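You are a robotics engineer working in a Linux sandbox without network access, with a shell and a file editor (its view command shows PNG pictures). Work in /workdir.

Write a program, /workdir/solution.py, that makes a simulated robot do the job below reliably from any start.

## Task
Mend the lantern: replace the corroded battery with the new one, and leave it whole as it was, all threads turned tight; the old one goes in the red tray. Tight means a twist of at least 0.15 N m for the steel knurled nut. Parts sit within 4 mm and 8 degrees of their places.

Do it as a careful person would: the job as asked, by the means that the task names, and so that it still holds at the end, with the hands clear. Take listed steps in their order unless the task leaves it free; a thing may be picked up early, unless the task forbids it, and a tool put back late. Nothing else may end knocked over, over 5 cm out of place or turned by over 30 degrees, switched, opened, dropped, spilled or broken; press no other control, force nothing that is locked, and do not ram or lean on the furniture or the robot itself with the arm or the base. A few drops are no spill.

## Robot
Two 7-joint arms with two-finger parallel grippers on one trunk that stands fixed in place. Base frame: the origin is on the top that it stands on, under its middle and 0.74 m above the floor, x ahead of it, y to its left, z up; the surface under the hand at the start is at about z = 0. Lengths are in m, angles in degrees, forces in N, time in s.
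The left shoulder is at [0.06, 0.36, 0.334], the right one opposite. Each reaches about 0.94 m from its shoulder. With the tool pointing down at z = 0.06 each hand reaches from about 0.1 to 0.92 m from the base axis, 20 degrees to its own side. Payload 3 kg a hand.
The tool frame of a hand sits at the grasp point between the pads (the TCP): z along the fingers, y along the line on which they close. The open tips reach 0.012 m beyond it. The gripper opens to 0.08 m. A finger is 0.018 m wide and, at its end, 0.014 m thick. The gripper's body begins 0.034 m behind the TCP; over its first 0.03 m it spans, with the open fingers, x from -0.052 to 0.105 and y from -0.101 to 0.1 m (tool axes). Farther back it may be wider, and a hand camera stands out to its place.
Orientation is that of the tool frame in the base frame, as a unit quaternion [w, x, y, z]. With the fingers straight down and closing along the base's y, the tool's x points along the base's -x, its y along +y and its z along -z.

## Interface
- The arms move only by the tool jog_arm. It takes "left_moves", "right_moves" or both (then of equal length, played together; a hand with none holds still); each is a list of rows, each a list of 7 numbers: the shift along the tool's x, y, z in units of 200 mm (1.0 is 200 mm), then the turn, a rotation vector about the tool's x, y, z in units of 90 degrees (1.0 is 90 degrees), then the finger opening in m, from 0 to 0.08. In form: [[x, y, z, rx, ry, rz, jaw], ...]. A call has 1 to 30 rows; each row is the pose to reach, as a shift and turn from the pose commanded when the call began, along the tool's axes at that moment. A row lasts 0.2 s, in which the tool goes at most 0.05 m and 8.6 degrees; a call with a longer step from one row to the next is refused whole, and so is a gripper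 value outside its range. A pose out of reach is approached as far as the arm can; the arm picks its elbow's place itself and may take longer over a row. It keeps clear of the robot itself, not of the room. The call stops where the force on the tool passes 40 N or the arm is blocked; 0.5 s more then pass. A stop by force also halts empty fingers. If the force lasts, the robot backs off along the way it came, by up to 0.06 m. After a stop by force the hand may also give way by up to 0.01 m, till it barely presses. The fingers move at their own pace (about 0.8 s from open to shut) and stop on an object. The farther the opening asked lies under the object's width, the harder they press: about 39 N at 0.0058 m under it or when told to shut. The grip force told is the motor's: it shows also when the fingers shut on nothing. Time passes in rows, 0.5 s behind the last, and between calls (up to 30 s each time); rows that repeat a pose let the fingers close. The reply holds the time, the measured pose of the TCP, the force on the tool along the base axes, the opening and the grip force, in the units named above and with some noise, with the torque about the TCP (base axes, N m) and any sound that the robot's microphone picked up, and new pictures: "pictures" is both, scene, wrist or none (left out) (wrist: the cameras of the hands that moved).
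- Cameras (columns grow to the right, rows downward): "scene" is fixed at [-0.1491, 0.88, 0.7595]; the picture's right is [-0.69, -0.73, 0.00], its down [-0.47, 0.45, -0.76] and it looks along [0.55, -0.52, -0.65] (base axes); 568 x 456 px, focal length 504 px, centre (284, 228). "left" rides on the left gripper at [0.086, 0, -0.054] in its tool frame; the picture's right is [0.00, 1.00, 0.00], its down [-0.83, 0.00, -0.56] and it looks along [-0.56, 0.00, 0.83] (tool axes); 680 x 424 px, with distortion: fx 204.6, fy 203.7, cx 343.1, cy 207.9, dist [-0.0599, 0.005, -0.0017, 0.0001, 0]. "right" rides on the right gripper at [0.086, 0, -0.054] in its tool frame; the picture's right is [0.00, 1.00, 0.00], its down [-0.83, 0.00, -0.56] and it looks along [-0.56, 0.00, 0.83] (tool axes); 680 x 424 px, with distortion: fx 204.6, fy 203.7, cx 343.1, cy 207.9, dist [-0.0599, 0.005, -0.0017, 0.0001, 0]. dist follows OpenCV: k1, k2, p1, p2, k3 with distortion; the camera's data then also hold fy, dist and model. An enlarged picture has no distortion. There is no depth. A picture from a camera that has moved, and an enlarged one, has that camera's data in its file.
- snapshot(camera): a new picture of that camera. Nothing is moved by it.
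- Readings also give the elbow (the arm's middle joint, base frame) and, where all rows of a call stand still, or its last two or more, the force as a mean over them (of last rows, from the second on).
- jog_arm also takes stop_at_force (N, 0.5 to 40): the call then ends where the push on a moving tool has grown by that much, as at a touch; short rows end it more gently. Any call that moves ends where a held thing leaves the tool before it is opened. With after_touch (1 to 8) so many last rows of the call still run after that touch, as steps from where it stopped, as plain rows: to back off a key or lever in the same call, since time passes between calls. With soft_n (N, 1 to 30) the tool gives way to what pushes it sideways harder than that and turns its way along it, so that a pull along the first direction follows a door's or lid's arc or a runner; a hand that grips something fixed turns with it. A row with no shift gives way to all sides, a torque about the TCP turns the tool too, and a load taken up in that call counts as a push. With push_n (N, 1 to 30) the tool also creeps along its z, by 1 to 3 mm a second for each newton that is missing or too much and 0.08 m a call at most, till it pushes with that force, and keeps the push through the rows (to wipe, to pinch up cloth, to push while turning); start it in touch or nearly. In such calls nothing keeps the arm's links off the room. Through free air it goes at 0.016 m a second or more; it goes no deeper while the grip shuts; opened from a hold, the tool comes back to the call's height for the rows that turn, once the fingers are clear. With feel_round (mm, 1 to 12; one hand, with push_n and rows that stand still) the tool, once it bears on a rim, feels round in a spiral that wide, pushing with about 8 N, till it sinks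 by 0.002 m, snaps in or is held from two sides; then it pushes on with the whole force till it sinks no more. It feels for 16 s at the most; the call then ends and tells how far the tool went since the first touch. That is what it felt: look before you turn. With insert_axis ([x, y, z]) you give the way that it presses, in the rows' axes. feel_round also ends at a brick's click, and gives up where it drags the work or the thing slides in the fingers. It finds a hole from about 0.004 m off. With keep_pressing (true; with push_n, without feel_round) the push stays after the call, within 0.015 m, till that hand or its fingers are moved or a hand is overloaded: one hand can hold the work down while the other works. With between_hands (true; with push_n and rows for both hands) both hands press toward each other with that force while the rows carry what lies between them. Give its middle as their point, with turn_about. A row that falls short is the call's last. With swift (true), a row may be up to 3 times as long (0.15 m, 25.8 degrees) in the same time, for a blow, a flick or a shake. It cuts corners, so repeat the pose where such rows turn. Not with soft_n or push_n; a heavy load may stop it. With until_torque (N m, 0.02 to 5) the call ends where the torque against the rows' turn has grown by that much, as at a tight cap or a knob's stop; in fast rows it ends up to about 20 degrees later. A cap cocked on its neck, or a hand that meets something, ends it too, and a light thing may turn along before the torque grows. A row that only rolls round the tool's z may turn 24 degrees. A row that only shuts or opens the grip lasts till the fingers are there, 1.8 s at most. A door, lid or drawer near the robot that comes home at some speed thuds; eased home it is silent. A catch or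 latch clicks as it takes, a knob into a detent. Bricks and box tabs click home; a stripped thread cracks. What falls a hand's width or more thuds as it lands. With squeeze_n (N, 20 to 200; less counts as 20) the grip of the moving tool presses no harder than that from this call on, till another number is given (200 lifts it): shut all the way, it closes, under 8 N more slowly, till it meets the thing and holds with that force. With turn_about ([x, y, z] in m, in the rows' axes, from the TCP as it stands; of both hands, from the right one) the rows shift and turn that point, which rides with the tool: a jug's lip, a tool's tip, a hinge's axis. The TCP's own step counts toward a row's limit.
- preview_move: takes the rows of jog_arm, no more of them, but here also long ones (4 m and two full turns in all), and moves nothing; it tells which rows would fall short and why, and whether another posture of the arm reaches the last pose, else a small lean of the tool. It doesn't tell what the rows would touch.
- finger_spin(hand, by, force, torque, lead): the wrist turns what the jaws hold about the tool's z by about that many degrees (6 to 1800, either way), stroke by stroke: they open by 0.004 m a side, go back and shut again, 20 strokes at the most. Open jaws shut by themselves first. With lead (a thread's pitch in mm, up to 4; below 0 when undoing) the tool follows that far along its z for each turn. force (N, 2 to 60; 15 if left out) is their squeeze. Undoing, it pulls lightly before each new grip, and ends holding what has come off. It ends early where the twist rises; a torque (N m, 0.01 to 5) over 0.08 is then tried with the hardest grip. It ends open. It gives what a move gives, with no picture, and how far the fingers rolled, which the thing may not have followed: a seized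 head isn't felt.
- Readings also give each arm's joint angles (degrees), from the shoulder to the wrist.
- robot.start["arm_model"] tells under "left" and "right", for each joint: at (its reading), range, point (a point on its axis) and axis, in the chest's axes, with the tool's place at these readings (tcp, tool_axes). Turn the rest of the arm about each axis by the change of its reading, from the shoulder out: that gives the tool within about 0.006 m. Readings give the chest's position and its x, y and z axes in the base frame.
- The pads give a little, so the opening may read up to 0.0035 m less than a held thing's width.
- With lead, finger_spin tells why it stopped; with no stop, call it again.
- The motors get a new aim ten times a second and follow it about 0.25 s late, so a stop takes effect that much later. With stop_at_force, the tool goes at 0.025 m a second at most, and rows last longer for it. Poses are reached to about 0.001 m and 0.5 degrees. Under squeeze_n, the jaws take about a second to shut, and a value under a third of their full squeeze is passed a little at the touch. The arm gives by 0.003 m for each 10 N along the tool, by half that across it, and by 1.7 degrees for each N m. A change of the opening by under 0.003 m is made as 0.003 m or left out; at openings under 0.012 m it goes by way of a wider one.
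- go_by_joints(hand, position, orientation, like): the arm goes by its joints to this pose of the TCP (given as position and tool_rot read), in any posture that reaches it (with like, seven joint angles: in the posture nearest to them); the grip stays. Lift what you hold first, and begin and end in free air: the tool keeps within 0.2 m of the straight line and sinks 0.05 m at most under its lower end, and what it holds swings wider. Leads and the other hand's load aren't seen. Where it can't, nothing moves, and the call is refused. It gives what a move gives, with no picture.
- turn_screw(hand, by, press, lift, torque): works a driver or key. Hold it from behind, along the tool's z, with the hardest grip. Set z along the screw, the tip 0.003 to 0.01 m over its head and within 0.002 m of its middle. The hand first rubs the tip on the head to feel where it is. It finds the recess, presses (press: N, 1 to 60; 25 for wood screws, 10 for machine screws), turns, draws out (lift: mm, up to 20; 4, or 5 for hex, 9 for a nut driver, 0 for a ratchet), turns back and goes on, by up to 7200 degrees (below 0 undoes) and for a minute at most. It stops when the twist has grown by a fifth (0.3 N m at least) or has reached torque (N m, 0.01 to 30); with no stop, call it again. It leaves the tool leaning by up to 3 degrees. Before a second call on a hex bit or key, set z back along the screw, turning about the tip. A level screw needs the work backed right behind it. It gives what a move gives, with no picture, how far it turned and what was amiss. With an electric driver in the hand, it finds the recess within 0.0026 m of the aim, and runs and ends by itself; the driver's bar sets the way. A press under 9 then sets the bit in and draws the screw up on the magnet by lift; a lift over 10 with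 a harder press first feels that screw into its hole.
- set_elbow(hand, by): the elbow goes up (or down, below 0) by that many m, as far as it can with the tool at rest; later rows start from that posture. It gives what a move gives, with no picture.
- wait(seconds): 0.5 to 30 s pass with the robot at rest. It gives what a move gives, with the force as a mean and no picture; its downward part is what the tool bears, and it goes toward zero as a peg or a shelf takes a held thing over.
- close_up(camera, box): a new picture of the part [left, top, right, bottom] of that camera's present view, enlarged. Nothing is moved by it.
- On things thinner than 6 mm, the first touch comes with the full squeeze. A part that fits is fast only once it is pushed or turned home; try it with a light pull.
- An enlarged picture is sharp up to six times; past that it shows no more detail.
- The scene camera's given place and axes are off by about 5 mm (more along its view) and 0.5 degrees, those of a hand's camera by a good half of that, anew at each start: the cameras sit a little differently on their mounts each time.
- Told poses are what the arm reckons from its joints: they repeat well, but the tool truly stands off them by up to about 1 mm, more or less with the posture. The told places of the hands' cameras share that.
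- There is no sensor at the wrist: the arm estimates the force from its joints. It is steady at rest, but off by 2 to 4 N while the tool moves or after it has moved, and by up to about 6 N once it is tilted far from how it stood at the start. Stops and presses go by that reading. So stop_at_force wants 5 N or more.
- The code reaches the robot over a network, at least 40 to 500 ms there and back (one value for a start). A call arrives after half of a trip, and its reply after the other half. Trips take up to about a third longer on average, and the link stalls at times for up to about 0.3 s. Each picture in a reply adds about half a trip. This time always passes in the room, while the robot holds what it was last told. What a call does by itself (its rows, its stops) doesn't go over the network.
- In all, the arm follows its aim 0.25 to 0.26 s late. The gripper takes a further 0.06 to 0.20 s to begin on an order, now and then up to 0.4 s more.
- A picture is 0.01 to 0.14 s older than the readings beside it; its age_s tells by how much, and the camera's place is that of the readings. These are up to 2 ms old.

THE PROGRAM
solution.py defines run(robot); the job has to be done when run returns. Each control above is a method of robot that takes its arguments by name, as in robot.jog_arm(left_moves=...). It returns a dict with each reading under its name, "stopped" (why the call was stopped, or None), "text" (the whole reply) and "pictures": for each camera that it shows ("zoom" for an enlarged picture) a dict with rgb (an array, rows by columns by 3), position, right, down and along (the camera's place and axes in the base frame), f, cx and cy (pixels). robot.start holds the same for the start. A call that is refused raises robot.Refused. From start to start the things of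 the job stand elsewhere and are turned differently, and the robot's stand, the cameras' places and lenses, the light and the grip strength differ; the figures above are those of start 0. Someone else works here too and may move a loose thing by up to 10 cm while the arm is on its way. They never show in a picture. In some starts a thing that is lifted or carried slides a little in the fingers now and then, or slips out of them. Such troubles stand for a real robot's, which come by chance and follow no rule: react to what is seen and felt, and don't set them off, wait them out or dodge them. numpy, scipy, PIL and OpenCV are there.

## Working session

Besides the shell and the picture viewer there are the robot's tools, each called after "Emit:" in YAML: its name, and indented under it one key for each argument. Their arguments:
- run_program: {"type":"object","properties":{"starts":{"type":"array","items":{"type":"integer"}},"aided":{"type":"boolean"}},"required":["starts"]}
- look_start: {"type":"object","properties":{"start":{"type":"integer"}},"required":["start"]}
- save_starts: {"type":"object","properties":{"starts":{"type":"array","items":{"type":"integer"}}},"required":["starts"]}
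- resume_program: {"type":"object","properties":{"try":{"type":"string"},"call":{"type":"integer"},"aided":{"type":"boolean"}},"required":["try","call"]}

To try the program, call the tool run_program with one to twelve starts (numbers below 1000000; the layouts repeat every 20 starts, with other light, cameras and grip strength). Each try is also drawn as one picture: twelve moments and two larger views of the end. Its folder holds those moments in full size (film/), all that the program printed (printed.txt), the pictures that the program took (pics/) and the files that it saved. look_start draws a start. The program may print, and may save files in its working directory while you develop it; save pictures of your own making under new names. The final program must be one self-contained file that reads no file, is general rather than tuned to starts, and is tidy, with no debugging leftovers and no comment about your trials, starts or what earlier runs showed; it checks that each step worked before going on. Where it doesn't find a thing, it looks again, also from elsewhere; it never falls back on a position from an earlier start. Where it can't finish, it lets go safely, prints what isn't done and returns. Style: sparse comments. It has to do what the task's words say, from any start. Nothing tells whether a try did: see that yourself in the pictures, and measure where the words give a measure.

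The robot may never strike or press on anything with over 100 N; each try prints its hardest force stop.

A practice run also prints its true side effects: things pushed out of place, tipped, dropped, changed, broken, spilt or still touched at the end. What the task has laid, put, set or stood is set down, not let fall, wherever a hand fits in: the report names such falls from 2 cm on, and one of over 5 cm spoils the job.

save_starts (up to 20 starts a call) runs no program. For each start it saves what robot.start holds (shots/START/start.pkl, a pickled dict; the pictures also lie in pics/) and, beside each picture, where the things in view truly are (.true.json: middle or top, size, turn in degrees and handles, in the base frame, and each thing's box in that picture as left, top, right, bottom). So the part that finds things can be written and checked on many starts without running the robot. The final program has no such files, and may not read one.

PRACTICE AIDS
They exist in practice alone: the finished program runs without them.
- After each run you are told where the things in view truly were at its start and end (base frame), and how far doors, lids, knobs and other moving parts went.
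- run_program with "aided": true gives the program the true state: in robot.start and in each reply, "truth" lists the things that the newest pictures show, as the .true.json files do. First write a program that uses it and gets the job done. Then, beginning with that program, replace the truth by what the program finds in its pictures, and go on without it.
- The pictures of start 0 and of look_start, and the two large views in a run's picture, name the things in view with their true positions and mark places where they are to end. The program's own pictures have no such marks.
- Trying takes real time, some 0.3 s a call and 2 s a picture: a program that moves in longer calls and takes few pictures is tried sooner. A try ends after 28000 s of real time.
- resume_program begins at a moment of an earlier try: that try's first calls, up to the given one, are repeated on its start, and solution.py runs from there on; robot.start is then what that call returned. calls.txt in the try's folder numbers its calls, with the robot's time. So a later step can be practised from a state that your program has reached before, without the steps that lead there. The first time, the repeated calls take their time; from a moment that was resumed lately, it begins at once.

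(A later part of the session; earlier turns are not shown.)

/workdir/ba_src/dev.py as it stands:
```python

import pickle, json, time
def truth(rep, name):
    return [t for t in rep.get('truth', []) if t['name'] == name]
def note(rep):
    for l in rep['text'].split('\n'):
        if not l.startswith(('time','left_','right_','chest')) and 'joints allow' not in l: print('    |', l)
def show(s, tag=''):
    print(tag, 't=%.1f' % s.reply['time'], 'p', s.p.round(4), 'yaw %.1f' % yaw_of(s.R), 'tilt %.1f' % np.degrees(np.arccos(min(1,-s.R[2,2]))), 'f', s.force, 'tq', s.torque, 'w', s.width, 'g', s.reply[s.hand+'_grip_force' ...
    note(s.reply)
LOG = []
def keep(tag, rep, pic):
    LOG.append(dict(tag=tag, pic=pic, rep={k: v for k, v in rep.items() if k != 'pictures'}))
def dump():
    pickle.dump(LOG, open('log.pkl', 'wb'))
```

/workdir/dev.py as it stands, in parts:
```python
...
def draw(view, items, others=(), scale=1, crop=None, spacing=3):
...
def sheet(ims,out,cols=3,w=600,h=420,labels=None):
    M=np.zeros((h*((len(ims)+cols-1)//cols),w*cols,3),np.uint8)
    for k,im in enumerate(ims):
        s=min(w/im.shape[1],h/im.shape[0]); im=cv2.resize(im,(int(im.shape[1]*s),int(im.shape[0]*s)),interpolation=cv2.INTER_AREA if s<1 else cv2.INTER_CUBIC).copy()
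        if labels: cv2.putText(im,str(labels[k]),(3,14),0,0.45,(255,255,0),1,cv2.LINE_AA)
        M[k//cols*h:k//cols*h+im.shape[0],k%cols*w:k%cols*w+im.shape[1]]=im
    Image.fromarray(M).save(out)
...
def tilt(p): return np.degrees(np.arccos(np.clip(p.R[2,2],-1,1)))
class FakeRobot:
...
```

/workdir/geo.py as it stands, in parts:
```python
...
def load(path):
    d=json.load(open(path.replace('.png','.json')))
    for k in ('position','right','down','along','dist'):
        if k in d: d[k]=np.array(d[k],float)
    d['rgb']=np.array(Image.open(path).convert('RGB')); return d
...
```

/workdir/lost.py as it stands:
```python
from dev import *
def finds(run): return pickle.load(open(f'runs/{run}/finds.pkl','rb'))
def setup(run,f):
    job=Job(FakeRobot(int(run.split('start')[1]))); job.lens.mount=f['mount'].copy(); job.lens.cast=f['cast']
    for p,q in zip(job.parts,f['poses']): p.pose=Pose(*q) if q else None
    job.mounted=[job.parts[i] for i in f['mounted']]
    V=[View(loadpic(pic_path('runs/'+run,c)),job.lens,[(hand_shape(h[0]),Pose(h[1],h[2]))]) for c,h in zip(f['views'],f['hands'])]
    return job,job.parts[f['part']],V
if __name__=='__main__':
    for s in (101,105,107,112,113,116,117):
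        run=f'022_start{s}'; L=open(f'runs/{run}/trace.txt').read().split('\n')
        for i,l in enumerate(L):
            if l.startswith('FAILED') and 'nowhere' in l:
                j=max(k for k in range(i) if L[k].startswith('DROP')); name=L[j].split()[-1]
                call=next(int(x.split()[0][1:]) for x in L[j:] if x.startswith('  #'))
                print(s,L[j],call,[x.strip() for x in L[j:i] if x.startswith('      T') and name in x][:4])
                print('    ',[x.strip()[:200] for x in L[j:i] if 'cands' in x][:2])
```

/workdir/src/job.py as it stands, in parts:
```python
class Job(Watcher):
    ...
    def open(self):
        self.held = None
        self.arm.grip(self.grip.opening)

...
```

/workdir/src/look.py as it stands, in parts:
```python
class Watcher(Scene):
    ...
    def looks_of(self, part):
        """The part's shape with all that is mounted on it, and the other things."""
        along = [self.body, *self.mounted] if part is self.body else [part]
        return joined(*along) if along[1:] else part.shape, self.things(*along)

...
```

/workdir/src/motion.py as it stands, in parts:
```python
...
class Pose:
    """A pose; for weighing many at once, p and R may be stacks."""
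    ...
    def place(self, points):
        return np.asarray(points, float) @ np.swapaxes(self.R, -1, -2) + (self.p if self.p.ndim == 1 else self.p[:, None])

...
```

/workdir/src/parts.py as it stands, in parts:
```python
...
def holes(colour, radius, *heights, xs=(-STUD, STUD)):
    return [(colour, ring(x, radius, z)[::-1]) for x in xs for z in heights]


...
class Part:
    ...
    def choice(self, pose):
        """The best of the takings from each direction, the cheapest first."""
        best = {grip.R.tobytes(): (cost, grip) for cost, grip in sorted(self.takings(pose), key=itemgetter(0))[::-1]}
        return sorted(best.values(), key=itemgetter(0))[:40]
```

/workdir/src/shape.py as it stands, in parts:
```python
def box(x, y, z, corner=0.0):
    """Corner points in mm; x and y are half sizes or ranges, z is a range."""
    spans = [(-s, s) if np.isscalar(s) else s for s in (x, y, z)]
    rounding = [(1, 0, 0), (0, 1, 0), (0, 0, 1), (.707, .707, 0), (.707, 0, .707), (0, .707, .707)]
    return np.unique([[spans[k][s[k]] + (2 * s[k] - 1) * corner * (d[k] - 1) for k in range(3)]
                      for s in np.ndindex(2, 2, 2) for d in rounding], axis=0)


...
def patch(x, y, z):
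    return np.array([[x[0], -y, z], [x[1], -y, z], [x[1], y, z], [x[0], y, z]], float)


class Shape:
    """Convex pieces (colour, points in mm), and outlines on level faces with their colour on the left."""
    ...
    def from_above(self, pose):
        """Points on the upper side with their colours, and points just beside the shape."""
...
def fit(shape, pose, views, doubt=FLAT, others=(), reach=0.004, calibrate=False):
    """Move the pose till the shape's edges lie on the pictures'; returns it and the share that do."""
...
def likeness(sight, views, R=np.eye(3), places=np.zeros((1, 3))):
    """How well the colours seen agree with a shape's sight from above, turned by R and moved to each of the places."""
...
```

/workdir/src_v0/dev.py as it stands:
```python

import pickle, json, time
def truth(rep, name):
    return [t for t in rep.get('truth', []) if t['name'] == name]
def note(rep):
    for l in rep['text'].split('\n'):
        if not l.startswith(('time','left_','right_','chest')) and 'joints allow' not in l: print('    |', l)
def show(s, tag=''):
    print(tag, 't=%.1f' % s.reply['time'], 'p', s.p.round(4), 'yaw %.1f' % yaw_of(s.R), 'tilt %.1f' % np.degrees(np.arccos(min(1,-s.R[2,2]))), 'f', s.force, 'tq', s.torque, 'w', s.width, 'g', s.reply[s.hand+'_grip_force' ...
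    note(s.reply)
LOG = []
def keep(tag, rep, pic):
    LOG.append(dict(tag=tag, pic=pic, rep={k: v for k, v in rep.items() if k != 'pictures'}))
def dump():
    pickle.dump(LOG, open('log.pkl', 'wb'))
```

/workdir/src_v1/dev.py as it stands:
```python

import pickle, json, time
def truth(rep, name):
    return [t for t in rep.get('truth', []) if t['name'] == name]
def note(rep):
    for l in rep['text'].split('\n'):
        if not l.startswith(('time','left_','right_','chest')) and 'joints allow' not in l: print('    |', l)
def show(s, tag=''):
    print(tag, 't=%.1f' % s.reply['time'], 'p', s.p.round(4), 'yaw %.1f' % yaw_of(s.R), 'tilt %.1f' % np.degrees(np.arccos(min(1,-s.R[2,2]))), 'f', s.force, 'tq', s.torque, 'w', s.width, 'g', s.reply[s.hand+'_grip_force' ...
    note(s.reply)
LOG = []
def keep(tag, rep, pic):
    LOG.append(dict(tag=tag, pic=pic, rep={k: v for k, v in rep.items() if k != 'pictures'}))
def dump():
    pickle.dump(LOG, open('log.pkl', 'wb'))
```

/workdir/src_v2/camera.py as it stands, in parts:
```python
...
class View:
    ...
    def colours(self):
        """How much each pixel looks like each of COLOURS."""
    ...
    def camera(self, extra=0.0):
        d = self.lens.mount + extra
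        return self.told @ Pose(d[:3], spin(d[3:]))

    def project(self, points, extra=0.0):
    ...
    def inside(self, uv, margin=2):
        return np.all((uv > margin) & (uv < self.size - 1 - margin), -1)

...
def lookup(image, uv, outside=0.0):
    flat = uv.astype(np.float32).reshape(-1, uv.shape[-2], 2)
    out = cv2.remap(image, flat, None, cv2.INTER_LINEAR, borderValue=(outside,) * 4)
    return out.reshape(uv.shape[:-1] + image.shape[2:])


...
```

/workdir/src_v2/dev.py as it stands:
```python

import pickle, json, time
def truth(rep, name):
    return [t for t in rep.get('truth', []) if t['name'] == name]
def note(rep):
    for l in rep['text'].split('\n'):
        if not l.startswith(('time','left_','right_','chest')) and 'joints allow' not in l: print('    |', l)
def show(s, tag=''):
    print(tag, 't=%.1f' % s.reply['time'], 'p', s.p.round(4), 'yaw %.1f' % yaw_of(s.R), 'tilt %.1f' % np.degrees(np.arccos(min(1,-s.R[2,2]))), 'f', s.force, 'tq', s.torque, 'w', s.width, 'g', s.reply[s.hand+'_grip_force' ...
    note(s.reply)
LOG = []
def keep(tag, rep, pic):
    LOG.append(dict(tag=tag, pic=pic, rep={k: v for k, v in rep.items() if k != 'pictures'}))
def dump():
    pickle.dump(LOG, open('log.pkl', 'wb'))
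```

```bash
cd /workdir && cat > t1.py <<'EOF'
from lost import *
for run in ['025_start132','025_start133','025_start134','025_start135','025_start136','025_start137','022_start107','022_start112','022_start117']:
    F=finds(run)
    print(run,len(F))
    for i,f in enumerate(F):
        if i<3: continue
        job=Job(FakeRobot(int(run.split('start')[1])))
        name=job.parts[f['part']].name
        key={'hood':'hood','handle':'handle','nut':'knurled','contact bridge':'contact','new battery':'new batt','corroded battery':'corroded'}.get(name,name)
        T={(tuple(t['centre']),t['yaw'],t['tilt']) for tt in f.get('truth',[]) for t in tt if key in t['name']}
        print('  ',i,f['call'],name,f['half'][0],np.round(f['centre'][:2],3),sorted(T)[:2])
        if i>22: break
EOF
python3 t1.py
```

```text
025_start132 26
   3 175 handle 0.13 [0.377 0.633] [((0.373, 0.699, 0.022), 24.0, 0)]
   4 182 handle 0.025 [0.372 0.699] [((0.373, 0.699, 0.022), 24.0, 0)]
   5 204 hood 0.13 [0.401 0.394] [((0.383, 0.291, 0.041), 134.0, 162)]
   6 211 hood 0.025 [0.379 0.294] [((0.383, 0.291, 0.041), 134.0, 162)]
   7 218 hood 0.025 [0.366 0.296] [((0.383, 0.291, 0.041), 134.0, 162)]
   8 228 hood 0.13 [0.383 0.3  ] [((0.383, 0.291, 0.041), 134.0, 162)]
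   9 235 hood 0.025 [0.377 0.284] [((0.383, 0.291, 0.041), 134.0, 162)]
   10 245 hood 0.13 [0.384 0.301] [((0.383, 0.291, 0.041), 134.0, 162)]
   11 252 hood 0.025 [0.377 0.284] [((0.383, 0.291, 0.041), 134.0, 162)]
   12 262 hood 0.13 [0.383 0.301] [((0.383, 0.291, 0.041), 134.0, 162)]
   13 269 hood 0.025 [0.384 0.298] [((0.383, 0.291, 0.041), 134.0, 162)]
   14 279 hood 0.13 [0.383 0.3  ] [((0.383, 0.291, 0.041), 134.0, 162)]
   15 286 hood 0.025 [0.383 0.28 ] [((0.383, 0.291, 0.041), 134.0, 162)]
   16 293 hood 0.025 [0.384 0.3  ] [((0.383, 0.291, 0.041), 134.0, 162)]
   17 303 hood 0.13 [0.382 0.281] [((0.383, 0.291, 0.041), 134.0, 162)]
   18 310 hood 0.025 [0.381 0.282] [((0.383, 0.291, 0.041), 134.0, 162)]
   19 317 hood 0.025 [0.386 0.295] [((0.383, 0.291, 0.041), 134.0, 162)]
   20 327 hood 0.13 [0.383 0.28 ] [((0.383, 0.291, 0.041), 134.0, 162)]
   21 334 hood 0.025 [0.378 0.287] [((0.383, 0.291, 0.041), 134.0, 162)]
   22 344 hood 0.13 [0.383 0.301] [((0.383, 0.291, 0.041), 134.0, 162)]
   23 351 hood 0.025 [0.384 0.298] [((0.383, 0.291, 0.041), 134.0, 162)]
025_start133 38
   3 175 handle 0.13 [0.378 0.54 ] [((0.374, 0.547, 0.022), -171.0, 0)]
   4 182 handle 0.025 [0.373 0.548] [((0.374, 0.547, 0.022), -171.0, 0)]
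   5 204 hood 0.13 [0.378 0.397] [((0.369, 0.371, 0.095), -74.0, 61)]
   6 211 hood 0.025 [0.38  0.369] [((0.369, 0.371, 0.095), -74.0, 61)]
   7 218 hood 0.025 [0.379 0.385] [((0.369, 0.371, 0.095), -74.0, 61)]
   8 230 hood 0.13 [0.378 0.369] [((0.369, 0.371, 0.095), -74.0, 61)]
   9 237 hood 0.025 [0.378 0.371] [((0.369, 0.371, 0.095), -74.0, 61)]
   10 244 hood 0.025 [0.372 0.382] [((0.369, 0.371, 0.095), -74.0, 61)]
   11 251 hood 0.2 [0.378 0.369] [((0.369, 0.371, 0.095), -74.0, 61)]
   12 258 hood 0.025 [0.38  0.372] [((0.369, 0.371, 0.095), -74.0, 61)]
   13 265 hood 0.025 [0.373 0.383] [((0.369, 0.371, 0.095), -74.0, 61)]
   14 272 hood 0.025 [0.373 0.367] [((0.369, 0.371, 0.095), -74.0, 61)]
   15 284 hood 0.13 [0.379 0.369] [((0.369, 0.371, 0.095), -74.0, 61)]
   16 291 hood 0.025 [0.372 0.382] [((0.369, 0.371, 0.095), -74.0, 61)]
   17 298 hood 0.025 [0.379 0.371] [((0.369, 0.371, 0.095), -74.0, 61)]
   18 310 hood 0.13 [0.378 0.371] [((0.369, 0.371, 0.095), -74.0, 61)]
   19 317 hood 0.025 [0.378 0.372] [((0.369, 0.371, 0.095), -74.0, 61)]
   20 324 hood 0.025 [0.372 0.383] [((0.369, 0.371, 0.095), -74.0, 61)]
   21 336 hood 0.13 [0.379 0.37 ] [((0.369, 0.371, 0.095), -74.0, 61)]
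   22 343 hood 0.025 [0.376 0.382] [((0.369, 0.371, 0.095), -74.0, 61)]
   23 350 hood 0.025 [0.379 0.371] [((0.369, 0.371, 0.095), -74.0, 61)]
025_start134 21
   3 104 nut 0.13 [0.375 0.473] [((0.381, 0.366, 0.138), -86.0, 0), ((0.402, 0.792, 0.01), 166.0, 40)]
   4 111 nut 0.025 [0.503 0.358] [((0.381, 0.366, 0.138), -86.0, 0), ((0.402, 0.792, 0.01), 166.0, 40)]
   5 118 nut 0.025 [0.516 0.401] [((0.381, 0.366, 0.138), -86.0, 0), ((0.402, 0.792, 0.01), 166.0, 40)]
   6 124 nut 0.2 [0.375 0.473] [((0.381, 0.366, 0.138), -86.0, 0), ((0.402, 0.792, 0.01), 166.0, 40)]
   7 131 nut 0.025 [0.524 0.534] [((0.381, 0.366, 0.138), -86.0, 0), ((0.402, 0.792, 0.01), 166.0, 40)]
   8 138 nut 0.025 [0.518 0.433] [((0.381, 0.366, 0.138), -86.0, 0), ((0.402, 0.792, 0.01), 166.0, 40)]
   9 144 nut 0.35 [0.375 0.473] [((0.381, 0.366, 0.138), -86.0, 0), ((0.402, 0.792, 0.01), 166.0, 40)]
   10 150 nut 0.025 [0.405 0.792] [((0.381, 0.366, 0.138), -86.0, 0), ((0.402, 0.792, 0.01), 166.0, 40)]
   11 157 nut 0.025 [0.514 0.426] [((0.381, 0.366, 0.138), -86.0, 0), ((0.402, 0.792, 0.01), 166.0, 40)]
   12 166 nut 0.13 [0.405 0.791] [((0.381, 0.366, 0.138), -86.0, 0), ((0.402, 0.792, 0.01), 166.0, 40)]
   13 173 nut 0.025 [0.379 0.838] [((0.381, 0.366, 0.138), -86.0, 0), ((0.402, 0.792, 0.01), 166.0, 40)]
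   14 180 nut 0.025 [0.381 0.804] [((0.381, 0.366, 0.138), -86.0, 0), ((0.402, 0.792, 0.01), 166.0, 40)]
   15 187 nut 0.025 [0.484 0.775] [((0.381, 0.366, 0.138), -86.0, 0), ((0.402, 0.792, 0.01), 166.0, 40)]
   16 197 nut 0.13 [0.405 0.791] [((0.381, 0.366, 0.138), -86.0, 0), ((0.402, 0.792, 0.01), 166.0, 40)]
   17 204 nut 0.025 [0.379 0.837] [((0.381, 0.366, 0.138), -86.0, 0), ((0.402, 0.792, 0.01), 166.0, 40)]
   18 211 nut 0.025 [0.406 0.791] [((0.381, 0.366, 0.138), -86.0, 0), ((0.402, 0.792, 0.01), 166.0, 40)]
   19 218 nut 0.025 [0.378 0.803] [((0.381, 0.366, 0.138), -86.0, 0), ((0.402, 0.792, 0.01), 166.0, 40)]
   20 228 nut 0.13 [0.379 0.839] [((0.381, 0.366, 0.138), -86.0, 0), ((0.402, 0.792, 0.01), 166.0, 40)]
025_start135 5
   3 101 nut 0.13 [0.394 0.35 ] [((0.404, 0.379, 0.138), -63.0, 0), ((0.489, 0.435, 0.011), 92.0, 90)]
   4 107 nut 0.025 [0.49  0.436] [((0.404, 0.379, 0.138), -63.0, 0), ((0.489, 0.435, 0.011), 92.0, 90)]
025_start136 43
   3 192 hood 0.13 [0.373 0.443] [((0.358, 0.463, 0.094), -83.0, 57)]
   4 199 hood 0.025 [0.365 0.474] [((0.358, 0.463, 0.094), -83.0, 57)]
   5 206 hood 0.025 [0.366 0.459] [((0.358, 0.463, 0.094), -83.0, 57)]
   6 213 hood 0.025 [0.36  0.467] [((0.358, 0.463, 0.094), -83.0, 57)]
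   7 223 hood 0.13 [0.365 0.475] [((0.358, 0.463, 0.094), -83.0, 57)]
   8 230 hood 0.025 [0.374 0.471] [((0.358, 0.463, 0.094), -83.0, 57)]
   9 237 hood 0.025 [0.358 0.45 ] [((0.358, 0.463, 0.094), -83.0, 57)]
   10 244 hood 0.025 [0.337 0.43 ] [((0.358, 0.463, 0.094), -83.0, 57)]
   11 254 hood 0.13 [0.376 0.469] [((0.358, 0.463, 0.094), -83.0, 57)]
   12 261 hood 0.025 [0.368 0.476] [((0.358, 0.463, 0.094), -83.0, 57)]
   13 268 hood 0.025 [0.358 0.449] [((0.358, 0.463, 0.094), -83.0, 57)]
   14 275 hood 0.025 [0.356 0.463] [((0.358, 0.463, 0.094), -83.0, 57)]
   15 285 hood 0.13 [0.376 0.469] [((0.358, 0.463, 0.094), -83.0, 57)]
   16 292 hood 0.025 [0.369 0.475] [((0.358, 0.463, 0.094), -83.0, 57)]
   17 299 hood 0.025 [0.358 0.449] [((0.358, 0.463, 0.094), -83.0, 57)]
   18 306 hood 0.025 [0.357 0.463] [((0.358, 0.463, 0.094), -83.0, 57)]
   19 316 hood 0.13 [0.376 0.469] [((0.358, 0.463, 0.094), -83.0, 57)]
   20 323 hood 0.025 [0.368 0.475] [((0.358, 0.463, 0.094), -83.0, 57)]
   21 330 hood 0.025 [0.358 0.449] [((0.358, 0.463, 0.094), -83.0, 57)]
   22 337 hood 0.025 [0.356 0.463] [((0.358, 0.463, 0.094), -83.0, 57)]
   23 347 hood 0.13 [0.367 0.475] [((0.358, 0.463, 0.094), -83.0, 57)]
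025_start137 7
   3 161 nut 0.13 [0.408 0.531] [((0.396, 0.521, 0.011), 104.0, 90), ((0.464, 0.606, 0.007), 153.0, 0)]
   4 168 nut 0.025 [0.397 0.52 ] [((0.396, 0.521, 0.011), 104.0, 90), ((0.464, 0.606, 0.007), 153.0, 0)]
   5 181 nut 0.13 [0.412 0.579] [((0.402, 0.503, 0.011), 105.0, 90), ((0.464, 0.606, 0.007), 153.0, 0)]
   6 188 nut 0.025 [0.403 0.501] [((0.402, 0.503, 0.011), 105.0, 90), ((0.464, 0.606, 0.007), 153.0, 0)]
022_start107 51
   3 32 lantern 0.13 [0.355 0.415] [((0.342, 0.417, 0.074), -95.0, 0), ((0.365, 0.415, 0.101), -95.0, 0)]
   4 39 lantern 0.025 [0.348 0.417] [((0.342, 0.417, 0.074), -95.0, 0), ((0.365, 0.415, 0.101), -95.0, 0)]
   5 124 nut 0.13 [0.32  0.543] [((0.382, 0.375, 0.138), -82.0, 0), ((0.72, -0.783, -0.729), 27.0, 90)]
   6 131 nut 0.025 [0.391 0.421] [((0.382, 0.375, 0.138), -82.0, 0), ((0.72, -0.783, -0.729), 27.0, 90)]
   7 138 nut 0.025 [0.376 0.465] [((0.382, 0.375, 0.138), -82.0, 0), ((0.72, -0.783, -0.729), 27.0, 90)]
   8 144 nut 0.2 [0.32  0.543] [((0.382, 0.375, 0.138), -82.0, 0), ((0.72, -0.783, -0.729), 27.0, 90)]
   9 151 nut 0.025 [0.506 0.471] [((0.382, 0.375, 0.138), -82.0, 0), ((0.72, -0.783, -0.729), 27.0, 90)]
   10 157 nut 0.025 [0.49  0.598] [((0.382, 0.375, 0.138), -82.0, 0), ((0.72, -0.783, -0.729), 27.0, 90)]
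   11 164 nut 0.025 [0.522 0.369] [((0.382, 0.375, 0.138), -82.0, 0), ((0.72, -0.783, -0.729), 27.0, 90)]
   12 170 nut 0.35 [0.32  0.543] [((0.382, 0.375, 0.138), -82.0, 0), ((0.72, -0.783, -0.729), 27.0, 90)]
   13 176 nut 0.025 [0.381 0.842] [((0.382, 0.375, 0.138), -82.0, 0), ((0.72, -0.783, -0.729), 27.0, 90)]
   14 183 nut 0.025 [0.383 0.81 ] [((0.382, 0.375, 0.138), -82.0, 0), ((0.72, -0.783, -0.729), 27.0, 90)]
   15 190 nut 0.025 [0.538 0.234] [((0.382, 0.375, 0.138), -82.0, 0), ((0.72, -0.783, -0.729), 27.0, 90)]
   16 255 nut 0.13 [0.254 0.292] [((0.193, 0.399, 0.011), -150.0, 90), ((0.72, -0.783, -0.729), 27.0, 90)]
   17 261 nut 0.025 [0.193 0.402] [((0.193, 0.399, 0.011), -150.0, 90), ((0.72, -0.783, -0.729), 27.0, 90)]
   18 310 handle 0.13 [0.404 0.524] [((0.441, 0.556, 0.022), -51.0, 139)]
   19 317 handle 0.025 [0.441 0.556] [((0.441, 0.556, 0.022), -51.0, 139)]
   20 369 handle 0.13 [0.248 0.547] [((0.275, 0.535, 0.039), 153.0, 31)]
   21 376 handle 0.025 [0.277 0.539] [((0.275, 0.535, 0.039), 153.0, 31)]
   22 383 handle 0.025 [0.306 0.541] [((0.275, 0.535, 0.039), 153.0, 31)]
   23 389 handle 0.2 [0.248 0.547] [((0.275, 0.535, 0.039), 153.0, 31)]
022_start112 23
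   3 96 nut 0.13 [0.343 0.309] [((0.383, 0.376, 0.138), -80.0, 0), ((0.43, 0.356, 0.007), -97.0, 0)]
   4 102 nut 0.025 [0.429 0.356] [((0.383, 0.376, 0.138), -80.0, 0), ((0.43, 0.356, 0.007), -97.0, 0)]
   5 167 nut 0.13 [0.392 0.612] [((0.43, 0.356, 0.007), -97.0, 0), ((0.442, 0.567, 0.007), 152.0, 0)]
   6 174 nut 0.025 [0.442 0.568] [((0.43, 0.356, 0.007), -97.0, 0), ((0.442, 0.567, 0.007), 152.0, 0)]
   7 204 handle 0.13 [0.253 0.38 ] [((0.251, 0.388, 0.022), -66.0, 0)]
   8 211 handle 0.025 [0.251 0.388] [((0.251, 0.388, 0.022), -66.0, 0)]
   9 270 hood 0.13 [0.394 0.565] [((0.402, 0.519, 0.043), -166.0, 54)]
   10 277 hood 0.025 [0.408 0.518] [((0.402, 0.519, 0.043), -166.0, 54)]
   11 284 hood 0.025 [0.376 0.502] [((0.402, 0.519, 0.043), -166.0, 54)]
   12 291 hood 0.2 [0.394 0.565] [((0.402, 0.519, 0.043), -166.0, 54)]
   13 298 hood 0.025 [0.407 0.519] [((0.402, 0.519, 0.043), -166.0, 54)]
   14 305 hood 0.025 [0.377 0.501] [((0.402, 0.519, 0.043), -166.0, 54)]
   15 312 hood 0.35 [0.394 0.565] [((0.402, 0.519, 0.043), -166.0, 54)]
   16 319 hood 0.025 [0.4   0.519] [((0.402, 0.519, 0.043), -166.0, 54)]
   17 326 hood 0.025 [0.369 0.498] [((0.402, 0.519, 0.043), -166.0, 54)]
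   18 333 hood 0.025 [0.436 0.524] [((0.402, 0.519, 0.043), -166.0, 54)]
   19 352 contact bridge 0.13 [0.306 0.257] []
   20 358 contact bridge 0.025 [0.236 0.327] []
   21 417 corroded battery 0.13 [0.23  0.508] []
   22 423 corroded battery 0.025 [0.158 0.515] []
022_start117 30
   3 96 nut 0.13 [0.372 0.558] [((0.376, 0.401, 0.138), -77.0, 0), ((0.389, 0.573, 0.007), 112.0, 0)]
   4 103 nut 0.025 [0.39  0.574] [((0.376, 0.401, 0.138), -77.0, 0), ((0.389, 0.573, 0.007), 112.0, 0)]
   5 168 nut 0.13 [0.33  0.585] [((0.305, 0.514, 0.007), -154.0, 0), ((0.389, 0.573, 0.007), 112.0, 0)]
   6 175 nut 0.025 [0.305 0.514] [((0.305, 0.514, 0.007), -154.0, 0), ((0.389, 0.573, 0.007), 112.0, 0)]
   7 205 handle 0.13 [0.269 0.476] [((0.204, 0.392, 0.022), 18.0, 177), ((0.204, 0.392, 0.022), 18.0, 178)]
   8 212 handle 0.025 [0.205 0.392] [((0.205, 0.392, 0.022), 18.0, 180)]
   9 271 hood 0.13 [0.302 0.613] [((0.071, 0.57, 0.029), -40.0, 90)]
   10 278 hood 0.025 [0.336 0.48 ] [((0.071, 0.57, 0.029), -40.0, 90)]
   11 284 hood 0.2 [0.302 0.613] [((0.071, 0.57, 0.029), -40.0, 90)]
   12 290 hood 0.025 [0.092 0.552] [((0.071, 0.57, 0.029), -40.0, 90)]
   13 312 hood 0.13 [0.6   0.635] [((0.635, 0.676, 0.029), -44.0, 90)]
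   14 319 hood 0.025 [0.635 0.676] [((0.635, 0.676, 0.029), -44.0, 90)]
   15 364 hood 0.13 [0.371 0.26 ] []
   16 371 hood 0.025 [0.391 0.252] []
   17 378 hood 0.025 [0.399 0.247] []
   18 385 hood 0.2 [0.371 0.26 ] []
   19 392 hood 0.025 [0.392 0.252] []
   20 399 hood 0.025 [0.399 0.247] []
   21 406 hood 0.35 [0.371 0.26 ] []
   22 413 hood 0.025 [0.392 0.253] []
   23 419 hood 0.025 [0.689 0.591] []
```

```bash
cd /workdir && cat > tum.py <<'EOF'
from lost import *
FREE = np.diag([0.01] * 3 + [0.3] * 3)

def on_edges(shape, poses, view, width, pick):
    k, t = pick
    a = shape.a[k] + (shape.b - shape.a)[k] * t[:, None]
    eye = view.camera().p
    sight = np.einsum('nij,ni->nj', poses.R, eye - poses.p)
    first, second = (sight @ f[k].T > np.sum(a * f[k], 1) for f in (shape.m, shape.n))
    crease = first & second & (shape.bend[k] < 0.5)
    i, j = np.nonzero((first != second) | crease | (first & (shape.bend[k] == 1)))
    across = np.cross((shape.b - shape.a)[k][j], sight[i] - a[j])
    across *= (np.sign(np.sum(across * shape.out[k][j], 1)) * width / np.linalg.norm(across, axis=1))[:, None]
    uv = [view.project(np.einsum('nij,nj->ni', poses.R[i], a[j] + s * across) + poses.p[i]) for s in (-1, 1)]
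    def look(im, uv):
        n = len(uv); uv = np.vstack([uv, np.zeros((-n % 1000, 2))]).reshape(-1, 1000, 2)
        out = lookup(im, uv); return out.reshape(-1, *out.shape[2:])[:n]
    step = np.linalg.norm(look(view.smooth, uv[0]) - look(view.smooth, uv[1]), axis=-1)
    inner, outer = (look(view.colours[shape.tint[0]], at) for at in uv)
    worth = inner * step / (step + 25) * np.where(crease[i, j], 1, 1 - 0.5 * outer) * view.inside(uv[1])
    return np.bincount(i, worth, len(poses.p)), np.bincount(i, minlength=len(poses.p))

def tumbled(shape, views, centre, others, seed=0, n0=12000):
    rng = np.random.default_rng(seed)
    size = np.linalg.norm(shape.corners - shape.middle, axis=1).max()
    length = np.linalg.norm(shape.b - shape.a, axis=1); ends = np.cumsum(length); at = np.linspace(0, ends[-1], 120, endpoint=False)
    k = np.searchsorted(ends, at); pick = k, (ends[k] - at) / length[k]
    middles = centre * [1, 1, 0] + rng.uniform([-0.03, -0.03, 0], [0.03, 0.03, 0.16], (30000, 3))
    like = np.prod([lookup(v.colours[shape.tint[0]], v.project(middles)) + 0.1 for v in views], 0)
    middles = middles[rng.choice(len(middles), n0, p=like / like.sum())]
    turns = Rotation.random(n0, rng)
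    for width in size * np.geomspace(0.16, 0.03, 9):
        R = turns.as_matrix(); poses = Pose(middles - R @ shape.middle, R)
        worth, count = np.sum([on_edges(shape, poses, v, width, pick) for v in views], 0)
        score = worth / count * ((poses.p[:, 2] + (R[:, 2] @ shape.corners.T).min(1)) > -2 * width)
        order = np.argsort(-score)
        keep = np.repeat(order[:200], 12)
        middles = middles[keep] + rng.normal(0, 0.6 * width, (len(keep), 3))
        turns = Rotation.from_rotvec(rng.normal(0, 0.8 * width / size, (len(keep), 3))) * turns[keep]
    return score[order[0]], poses[order[0]]

CASES = [('025_start132', 6), ('025_start132', 7), ('025_start133', 6), ('025_start133', 7), ('025_start136', 4), ('025_start136', 5), ('025_start134', 10), ('022_start107', 21), ('022_start107', 22), ('022_start112', 10), ('022_start112', 11), ('022_start117', 16)]
if __name__ == '__main__':
    ims = []; labels = []
    for run, i in CASES:
        f = finds(run)[i]; job, part, V = setup(run, f); shape, others = job.looks_of(part)
        res = []
        for seed in range(3):
            t = time.time(); s, pose = tumbled(shape, V, f['centre'], others, seed); t = time.time() - t
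            pose, share = fit(shape, pose, V, FREE, others)
            like = likeness(shape.from_above(pose), V)[0]
            print(run, i, part.name, '%.1fs' % t, 'score %.2f share %.2f like %.2f' % (s, share, like), pose.place(shape.middle), 'tilt %.0f' % tilt(pose))
            res.append((share * like, pose))
        ims.append(draw(V[0], [(shape, max(res, key=itemgetter(0))[1])], others, spacing=6)); labels.append(f'{run} {i}')
    sheet(ims, 'v/m.png', 4, 450, 290, labels)
EOF
python3 tum.py
```

```text
025_start132 6 hood 3.9s score 0.70 share 0.99 like 0.87 [0.3827 0.2906 0.041 ] tilt 162
025_start132 6 hood 3.9s score 0.69 share 0.99 like 0.87 [0.3827 0.2906 0.041 ] tilt 162
025_start132 6 hood 3.7s score 0.69 share 0.99 like 0.87 [0.3827 0.2906 0.041 ] tilt 162
025_start132 7 hood 3.7s score 0.70 share 0.95 like 0.87 [0.3826 0.2908 0.0411] tilt 162
025_start132 7 hood 3.6s score 0.69 share 0.95 like 0.87 [0.3826 0.2908 0.0411] tilt 162
025_start132 7 hood 3.6s score 0.70 share 0.95 like 0.87 [0.3826 0.2908 0.0411] tilt 162
025_start133 6 hood 3.6s score 0.58 share 0.84 like 0.76 [0.3689 0.371  0.096 ] tilt 119
025_start133 6 hood 3.4s score 0.60 share 0.84 like 0.76 [0.3689 0.371  0.096 ] tilt 119
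025_start133 6 hood 3.5s score 0.59 share 0.84 like 0.76 [0.3689 0.371  0.096 ] tilt 119
025_start133 7 hood 3.5s score 0.64 share 0.95 like 0.79 [0.3688 0.3713 0.0957] tilt 119
025_start133 7 hood 3.5s score 0.64 share 0.96 like 0.79 [0.3688 0.3713 0.0957] tilt 119
025_start133 7 hood 3.4s score 0.64 share 0.95 like 0.79 [0.3688 0.3713 0.0957] tilt 119
025_start136 4 hood 3.6s score 0.59 share 0.90 like 0.77 [0.3574 0.4628 0.0943] tilt 122
025_start136 4 hood 3.9s score 0.58 share 0.90 like 0.77 [0.3574 0.4628 0.0943] tilt 122
025_start136 4 hood 4.6s score 0.58 share 0.89 like 0.77 [0.3574 0.4628 0.0943] tilt 122
025_start136 5 hood 4.2s score 0.64 share 0.94 like 0.85 [0.3576 0.463  0.0943] tilt 123
025_start136 5 hood 3.7s score 0.65 share 0.94 like 0.85 [0.3576 0.463  0.0943] tilt 123
025_start136 5 hood 3.2s score 0.65 share 0.94 like 0.85 [0.3576 0.463  0.0943] tilt 123
025_start134 10 nut 1.6s score 0.35 share 0.44 like 0.36 [0.3741 0.8059 0.0166] tilt 41
025_start134 10 nut 1.5s score 0.33 share 0.43 like 0.36 [0.3743 0.8063 0.0159] tilt 34
025_start134 10 nut 1.6s score 0.33 share 0.40 like 0.32 [0.3748 0.8039 0.0213] tilt 54
022_start107 21 handle 2.2s score 0.39 share 0.80 like 0.86 [0.2749 0.5351 0.0395] tilt 31
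022_start107 21 handle 2.2s score 0.39 share 0.80 like 0.86 [0.2749 0.5351 0.0395] tilt 31
022_start107 21 handle 2.2s score 0.39 share 0.80 like 0.86 [0.2749 0.5351 0.0395] tilt 31
022_start107 22 handle 2.4s score 0.36 share 0.84 like 0.82 [0.275  0.5354 0.0395] tilt 31
022_start107 22 handle 2.2s score 0.36 share 0.84 like 0.82 [0.275  0.5354 0.0395] tilt 31
022_start107 22 handle 2.2s score 0.36 share 0.84 like 0.82 [0.275  0.5354 0.0395] tilt 31
022_start112 10 hood 3.6s score 0.61 share 0.89 like 0.78 [0.4022 0.5189 0.0424] tilt 125
022_start112 10 hood 3.4s score 0.60 share 0.88 like 0.78 [0.4022 0.5189 0.0424] tilt 125
022_start112 10 hood 3.3s score 0.62 share 0.89 like 0.78 [0.4022 0.5189 0.0424] tilt 125
022_start112 11 hood 3.7s score 0.57 share 0.86 like 0.77 [0.4018 0.5188 0.0425] tilt 125
022_start112 11 hood 3.5s score 0.58 share 0.86 like 0.77 [0.4018 0.5188 0.0425] tilt 125
022_start112 11 hood 3.5s score 0.58 share 0.86 like 0.77 [0.4018 0.5188 0.0425] tilt 125
022_start117 16 hood 3.6s score 0.70 share 0.96 like 0.92 [0.3914 0.2576 0.0316] tilt 21
022_start117 16 hood 3.4s score 0.71 share 0.99 like 0.92 [0.3914 0.2576 0.0317] tilt 159
022_start117 16 hood 3.4s score 0.71 share 0.99 like 0.92 [0.3914 0.2576 0.0317] tilt 159
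```

View /workdir/v/m.png

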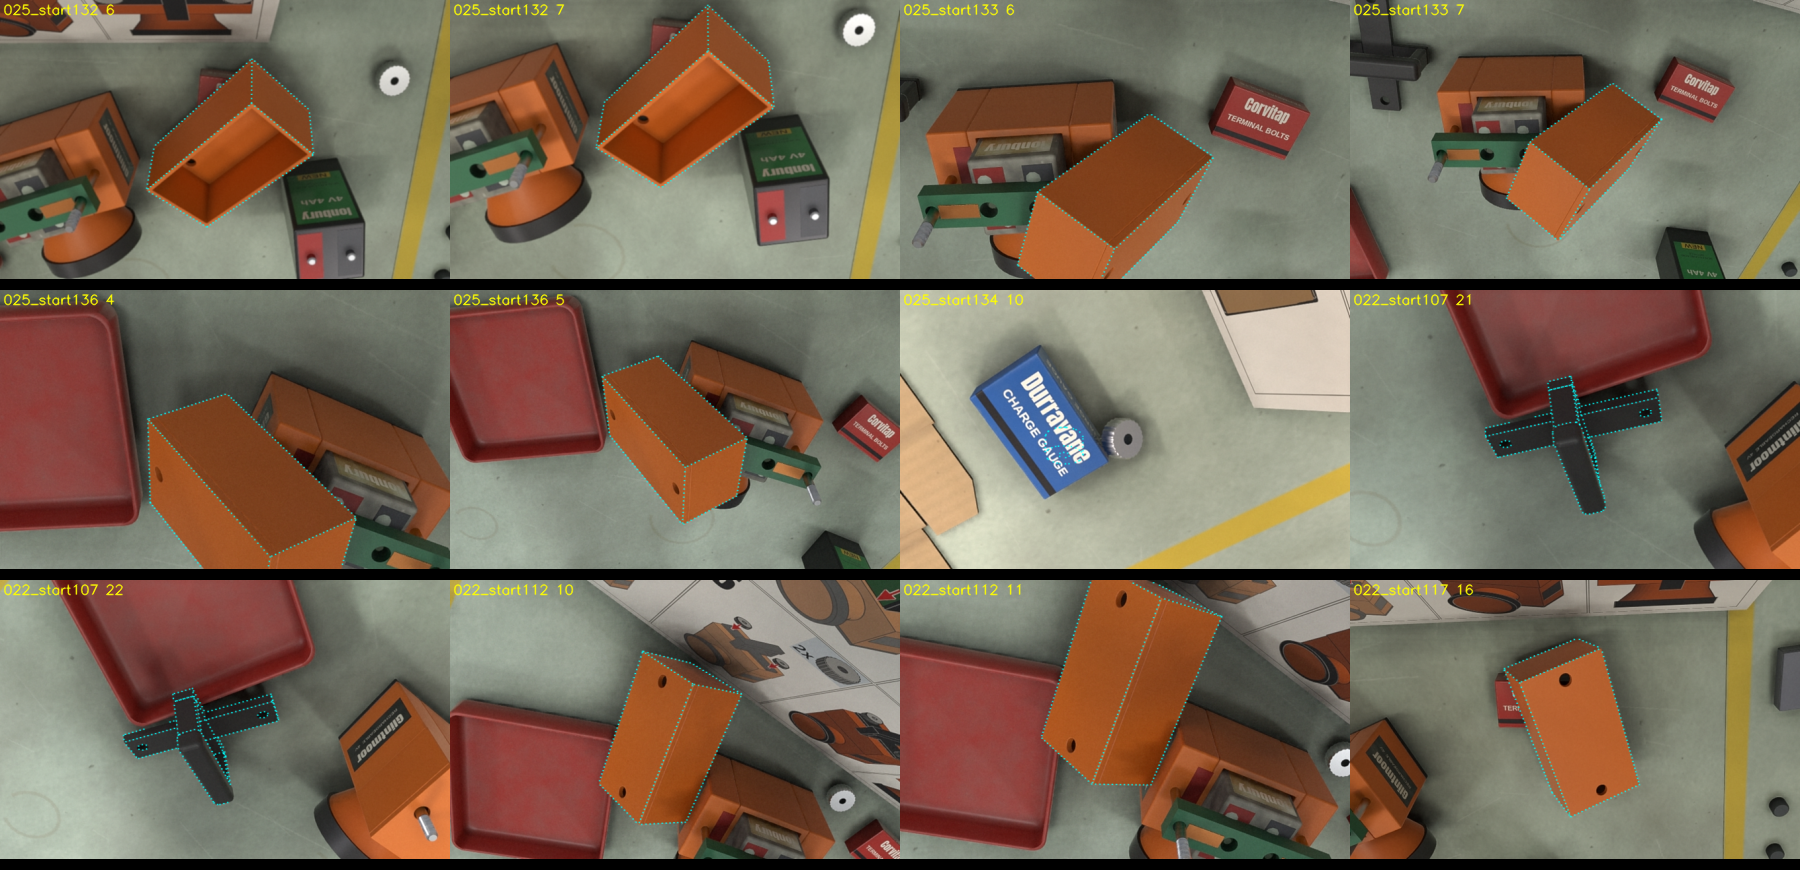

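```bash
cd /workdir && cat > t2.py <<'EOF'
from tum import *
groups=[]
for run,i in (('025_start132',6),('025_start132',7)):
    f = finds(run)[i]; job, part, V = setup(run, f); shape, others = job.looks_of(part)
    s,pose=tumbled(shape,V,f['centre'],others); pose,share=fit(shape,pose,V,FREE,others)
    for w in np.arange(1.5,4.1,0.25):
        S=Shape([('orange', box(52.75, 28.85, (0, 47)))], holes('orange', 4.25, 47)+[('orange',patch((-52.75+w,52.75-w),28.85-w,0)[::-1])])
        print(w,'%.2f'%fit(S,pose,V,FREE*0.01,others,0.001)[1],end='; ')
    print()
EOF
python3 t2.py; grep -n "joint 1" runs/025_start134/trace.txt | head -5; n=$(grep -n "joint 1" runs/025_start134/trace.txt | head -1 | cut -d: -f1); sed -n "$((n-22)),$((n+14))p" runs/025_start134/trace.txt | cut -c1-330; python3 -c "
import pickle,json; s=pickle.load(open('shots/0/start.pkl','rb')); print(json.dumps(s['arm_model']['left']))"
```

```text
1.5 0.63; 1.75 0.63; 2.0 0.71; 2.25 0.88; 2.5 0.99; 2.75 0.98; 3.0 0.89; 3.25 0.77; 3.5 0.69; 3.75 0.65; 4.0 0.64; 
1.5 0.60; 1.75 0.60; 2.0 0.65; 2.25 0.86; 2.5 0.96; 2.75 0.96; 3.0 0.89; 3.25 0.74; 3.5 0.67; 3.75 0.63; 4.0 0.62; 
377:  #229 t592 jog30  [0.3932, 0.8469, 0.3308] yaw -58.2 tilt 0.0 f [1.9, 1.6, -1.0] tz 0.03 w 0.0529  left hand out of reach, approached as far as the arm can: row 25 (row 25: joint 1 at its end (1 is at the shoulder); short by 0.004 m and 7.0 degrees)
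385:  #233 t597 jog8  [0.3931, 0.8502, 0.3633] yaw -70.7 tilt 0.6 f [1.1, 0.5, 0.8] tz -0.06 w 0.061  left hand out of reach, approached as far as the arm can: row 3 (row 3: joint 1 at its end (1 is at the shoulder); short by 0.005 m and 4.0 degrees)
393:  #237 t601 jog7  [0.3918, 0.8518, 0.3946] yaw -76.2 tilt 0.9 f [0.6, 1.3, -0.6] tz 0.11 w 0.069  left hand out of reach, approached as far as the arm can: row 2 (row 2: joint 1 at its end (1 is at the shoulder); short by 0.004 m and 2.0 degrees)
401:  #241 t606 jog6  [0.3913, 0.8514, 0.4251] yaw -79.9 tilt 0.8 f [2.1, 1.5, 0.0] tz 0.03 w 0.077  left hand out of reach, approached as far as the arm can: row 2 (row 2: joint 1 at its end (1 is at the shoulder); short by 0.012 m and 4.0 degrees)
409:  #245 t611 jog6  [0.3897, 0.8509, 0.4463] yaw -84.6 tilt 1.0 f [1.0, 0.4, -0.4] tz 0.11 w 0.08  left hand out of reach, approached as far as the arm can: row 2 (row 2: joint 1 at its end (1 is at the shoulder); short by 0.01 m and 2.0 degrees)
  #215 t552 jog17  [0.3079, 0.7979, 0.3301] yaw 4.7 tilt 0.5 f [2.3, 1.4, 0.9] tz 0.05 w 0.0451  
  #216 close_up [273, 123, 409, 208]
  #217 t557 jog16  [0.4175, 0.7451, 0.3297] yaw 124.3 tilt 0.2 f [0.3, 1.5, 0.4] tz 0.09 w 0.0451  
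  #218 close_up [273, 124, 409, 209]
    cands nut half 0.025 1.8s [0.25 0.40 r0 [405 791   7]] [0.19 0.35 r2 [404 792   7]] [0.16 0.31 r1 [402 791  11]] [0.14 0.36 r2 [380 810   7]]
DRAG nut t557
!! Trouble the nut is out of reach
RECOVER t557
FREE_HAND t557
  #219 t562 jog1  [0.4174, 0.7451, 0.3296] yaw 124.1 tilt 0.2 f [0.3, 1.6, 0.5] tz 0.09 w 0.0451  
  #220 t563 jog2  [0.4174, 0.7451, 0.3296] yaw 124.1 tilt 0.2 f [0.1, 1.5, 0.5] tz 0.09 w 0.0529  
  #221 t564 jog4  [0.418, 0.7444, 0.3696] yaw 124.1 tilt 0.1 f [0.9, 0.7, -1.0] tz -0.04 w 0.0529  
FIND nut t564
  #222 t571 jog30  [0.3842, 0.8611, 0.3316] yaw -105.7 tilt 0.2 f [1.0, 1.3, 0.2] tz -0.03 w 0.0529  
  #223 t572 jog1  [0.3827, 0.8653, 0.3297] yaw -113.5 tilt 0.1 f [1.9, 0.1, 1.2] tz 0.12 w 0.0529  
  #224 close_up [107, 0, 559, 282]
  #225 t576 jog16  [0.3096, 0.8305, 0.3298] yaw 6.7 tilt 0.3 f [1.3, 1.4, -0.5] tz 0.16 w 0.0529  
  #226 close_up [179, 59, 521, 272]
  #227 t580 jog16  [0.4205, 0.782, 0.3301] yaw 126.3 tilt 0.1 f [-0.3, 1.5, 0.2] tz 0.06 w 0.0529  
  #228 close_up [137, 23, 559, 286]
    cands nut half 0.13 5.3s [0.36 0.59 r1 [376 838  11]] [0.29 0.50 r0 [407 791   7]] [0.26 0.49 r1 [377 838  11]] [0.24 0.41 r2 [405 792   7]]
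EXAMINE nut t580
  #229 t592 jog30  [0.3932, 0.8469, 0.3308] yaw -58.2 tilt 0.0 f [1.9, 1.6, -1.0] tz 0.03 w 0.0529  left hand out of reach, approached as far as the arm can: row 25 (row 25: joint 1 at its end (1 is at the shoulder); short by 0.004 m and 7.0 degrees)
!! Trouble the arm fell short
RECOVER t592
FREE_HAND t592
  #230 t592 jog1  [0.3931, 0.8468, 0.3308] yaw -58.2 tilt 0.0 f [1.6, 1.1, -0.7] tz -0.01 w 0.0529  
  #231 t594 jog2  [0.3932, 0.8468, 0.3308] yaw -58.1 tilt 0.0 f [1.6, 1.0, -0.6] tz -0.01 w 0.061  
  #232 t595 jog5  [0.3932, 0.8464, 0.3706] yaw -58.1 tilt 0.0 f [1.2, 1.0, -0.9] tz -0.07 w 0.061  
FIND nut t595
  #233 t597 jog8  [0.3931, 0.8502, 0.3633] yaw -70.7 tilt 0.6 f [1.1, 0.5, 0.8] tz -0.06 w 0.061  left hand out of reach, approached as far as the arm can: row 3 (row 3: joint 1 at its end (1 is at the shoulder); short by 0.005 m and 4.0 degrees)
!! Trouble the arm fell short
RECOVER t597
FREE_HAND t597
  #234 t598 jog1  [0.3931, 0.8502, 0.3634] yaw -70.5 tilt 0.6 f [1.3, 0.5, 0.6] tz -0.07 w 0.061  
  #235 t599 jog2  [0.3931, 0.8502, 0.3633] yaw -70.5 tilt 0.6 f [1.2, 0.4, 0.7] tz -0.06 w 0.069  
  #236 t600 jog5  [0.3929, 0.8497, 0.4037] yaw -70.6 tilt 0.6 f [1.8, 1.0, -0.7] tz 0.04 w 0.069  
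{"at": [-25.29, -33.12, -4.69, 141.48, -2.69, 71.51, -28.31], "range": [[-164.0, 164.0], [-99.0, 99.0], [-164.0, 164.0], [6.0, 174.0], [-164.0, 164.0], [-33.0, 179.0], [-209.0, 119.0]], "point": [[0.06, 0.36, 0.0], [0.06, 0.36, 0.0], [-0.0961, 0.2863, 0.2647], [-0.0367, 0.3218, 0.3096], [0.3049, 0.5106, 0.2664], [0.3049, 0.5106, 0.2664], [0.3825, 0.5525, 0.1595]], "axis": [[0.0, 0.0, -1.0], [-0.4271, 0.9042, 0.0], [0.4941, 0.2334, -0.8375], [-0.4876, 0.8719, -0.0447], [-0.8349, -0.4507, 0.316], [-0.4751, 0.88, -0.0002], [-0.0011, -0.0004, 1.0]], "slides": [false, false, false, false, false, false, false], "tcp": [0.3826, 0.5525, 0.0595], "tool_axes": [[-1.0, -0.0009, -0.0011], [-0.0009, 1.0, 0.0004], [0.0011, 0.0004, -1.0]]}
```

```bash
cd /workdir && sed -n 225,232p runs/025_start134/calls.txt; python3 -c "
import pickle
for k in (14,0,1,2,3,5,8): s=pickle.load(open(f'shots/{k}/start.pkl','rb')); print(s['left_position'],s['left_tool_rot'],s['left_joint angles'])"
cat > solution.py <<'EOF'
def run(robot):
    s = robot.start
    print(s['left_position'], s['left_joint angles'], s['left_elbow'])
    r = robot.go_by_joints(hand='left', position=[0.3826, 0.5524, 0.3935], orientation=[0.0, 0.0, 1.0, 0.0], like=[-25.3, -33.1, -4.7, 141.5, -2.7, 71.5, -28.3])
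    print(r['text'])
EOF
```

```text
225 576.2 s jog_arm
226 576.3 s close_up
227 580.2 s jog_arm
228 580.4 s close_up
229 591.6 s jog_arm
230 592.5 s jog_arm
231 593.7 s jog_arm
232 595.4 s jog_arm
[0.438, 0.5098, 0.3424] [0.0, 0.0, 1.0, 0.001] [-21.1, -25.2, -0.5, 142.9, -0.3, 62.2, -21.4]
[0.3826, 0.5524, 0.3935] [0.001, -0.001, 1.0, 0.0] [-25.3, -33.1, -4.7, 141.5, -2.7, 71.5, -28.3]
[0.4662, 0.5089, 0.3451] [0.0, 0.0, 1.0, 0.0] [-20.1, -20.5, 0.0, 138.4, 0.0, 62.1, -20.1]
[0.3656, 0.5305, 0.4154] [0.0, -0.001, 1.0, -0.001] [-24.9, -38.3, -3.4, 141.9, -2.0, 76.4, -27.0]
[0.3891, 0.5566, 0.3484] [0.0, 0.0, 1.0, -0.001] [-30.7, -29.9, -0.1, 145.8, 0.0, 64.2, -30.8]
[0.4392, 0.508, 0.3625] [0.0, -0.001, 1.0, 0.0] [-20.3, -26.0, -0.9, 140.5, -0.4, 65.4, -20.9]
[0.3795, 0.5592, 0.4155] [0.0, 0.0, 1.0, 0.0] [-29.5, -33.1, -1.9, 138.3, -1.1, 74.8, -30.9]
```

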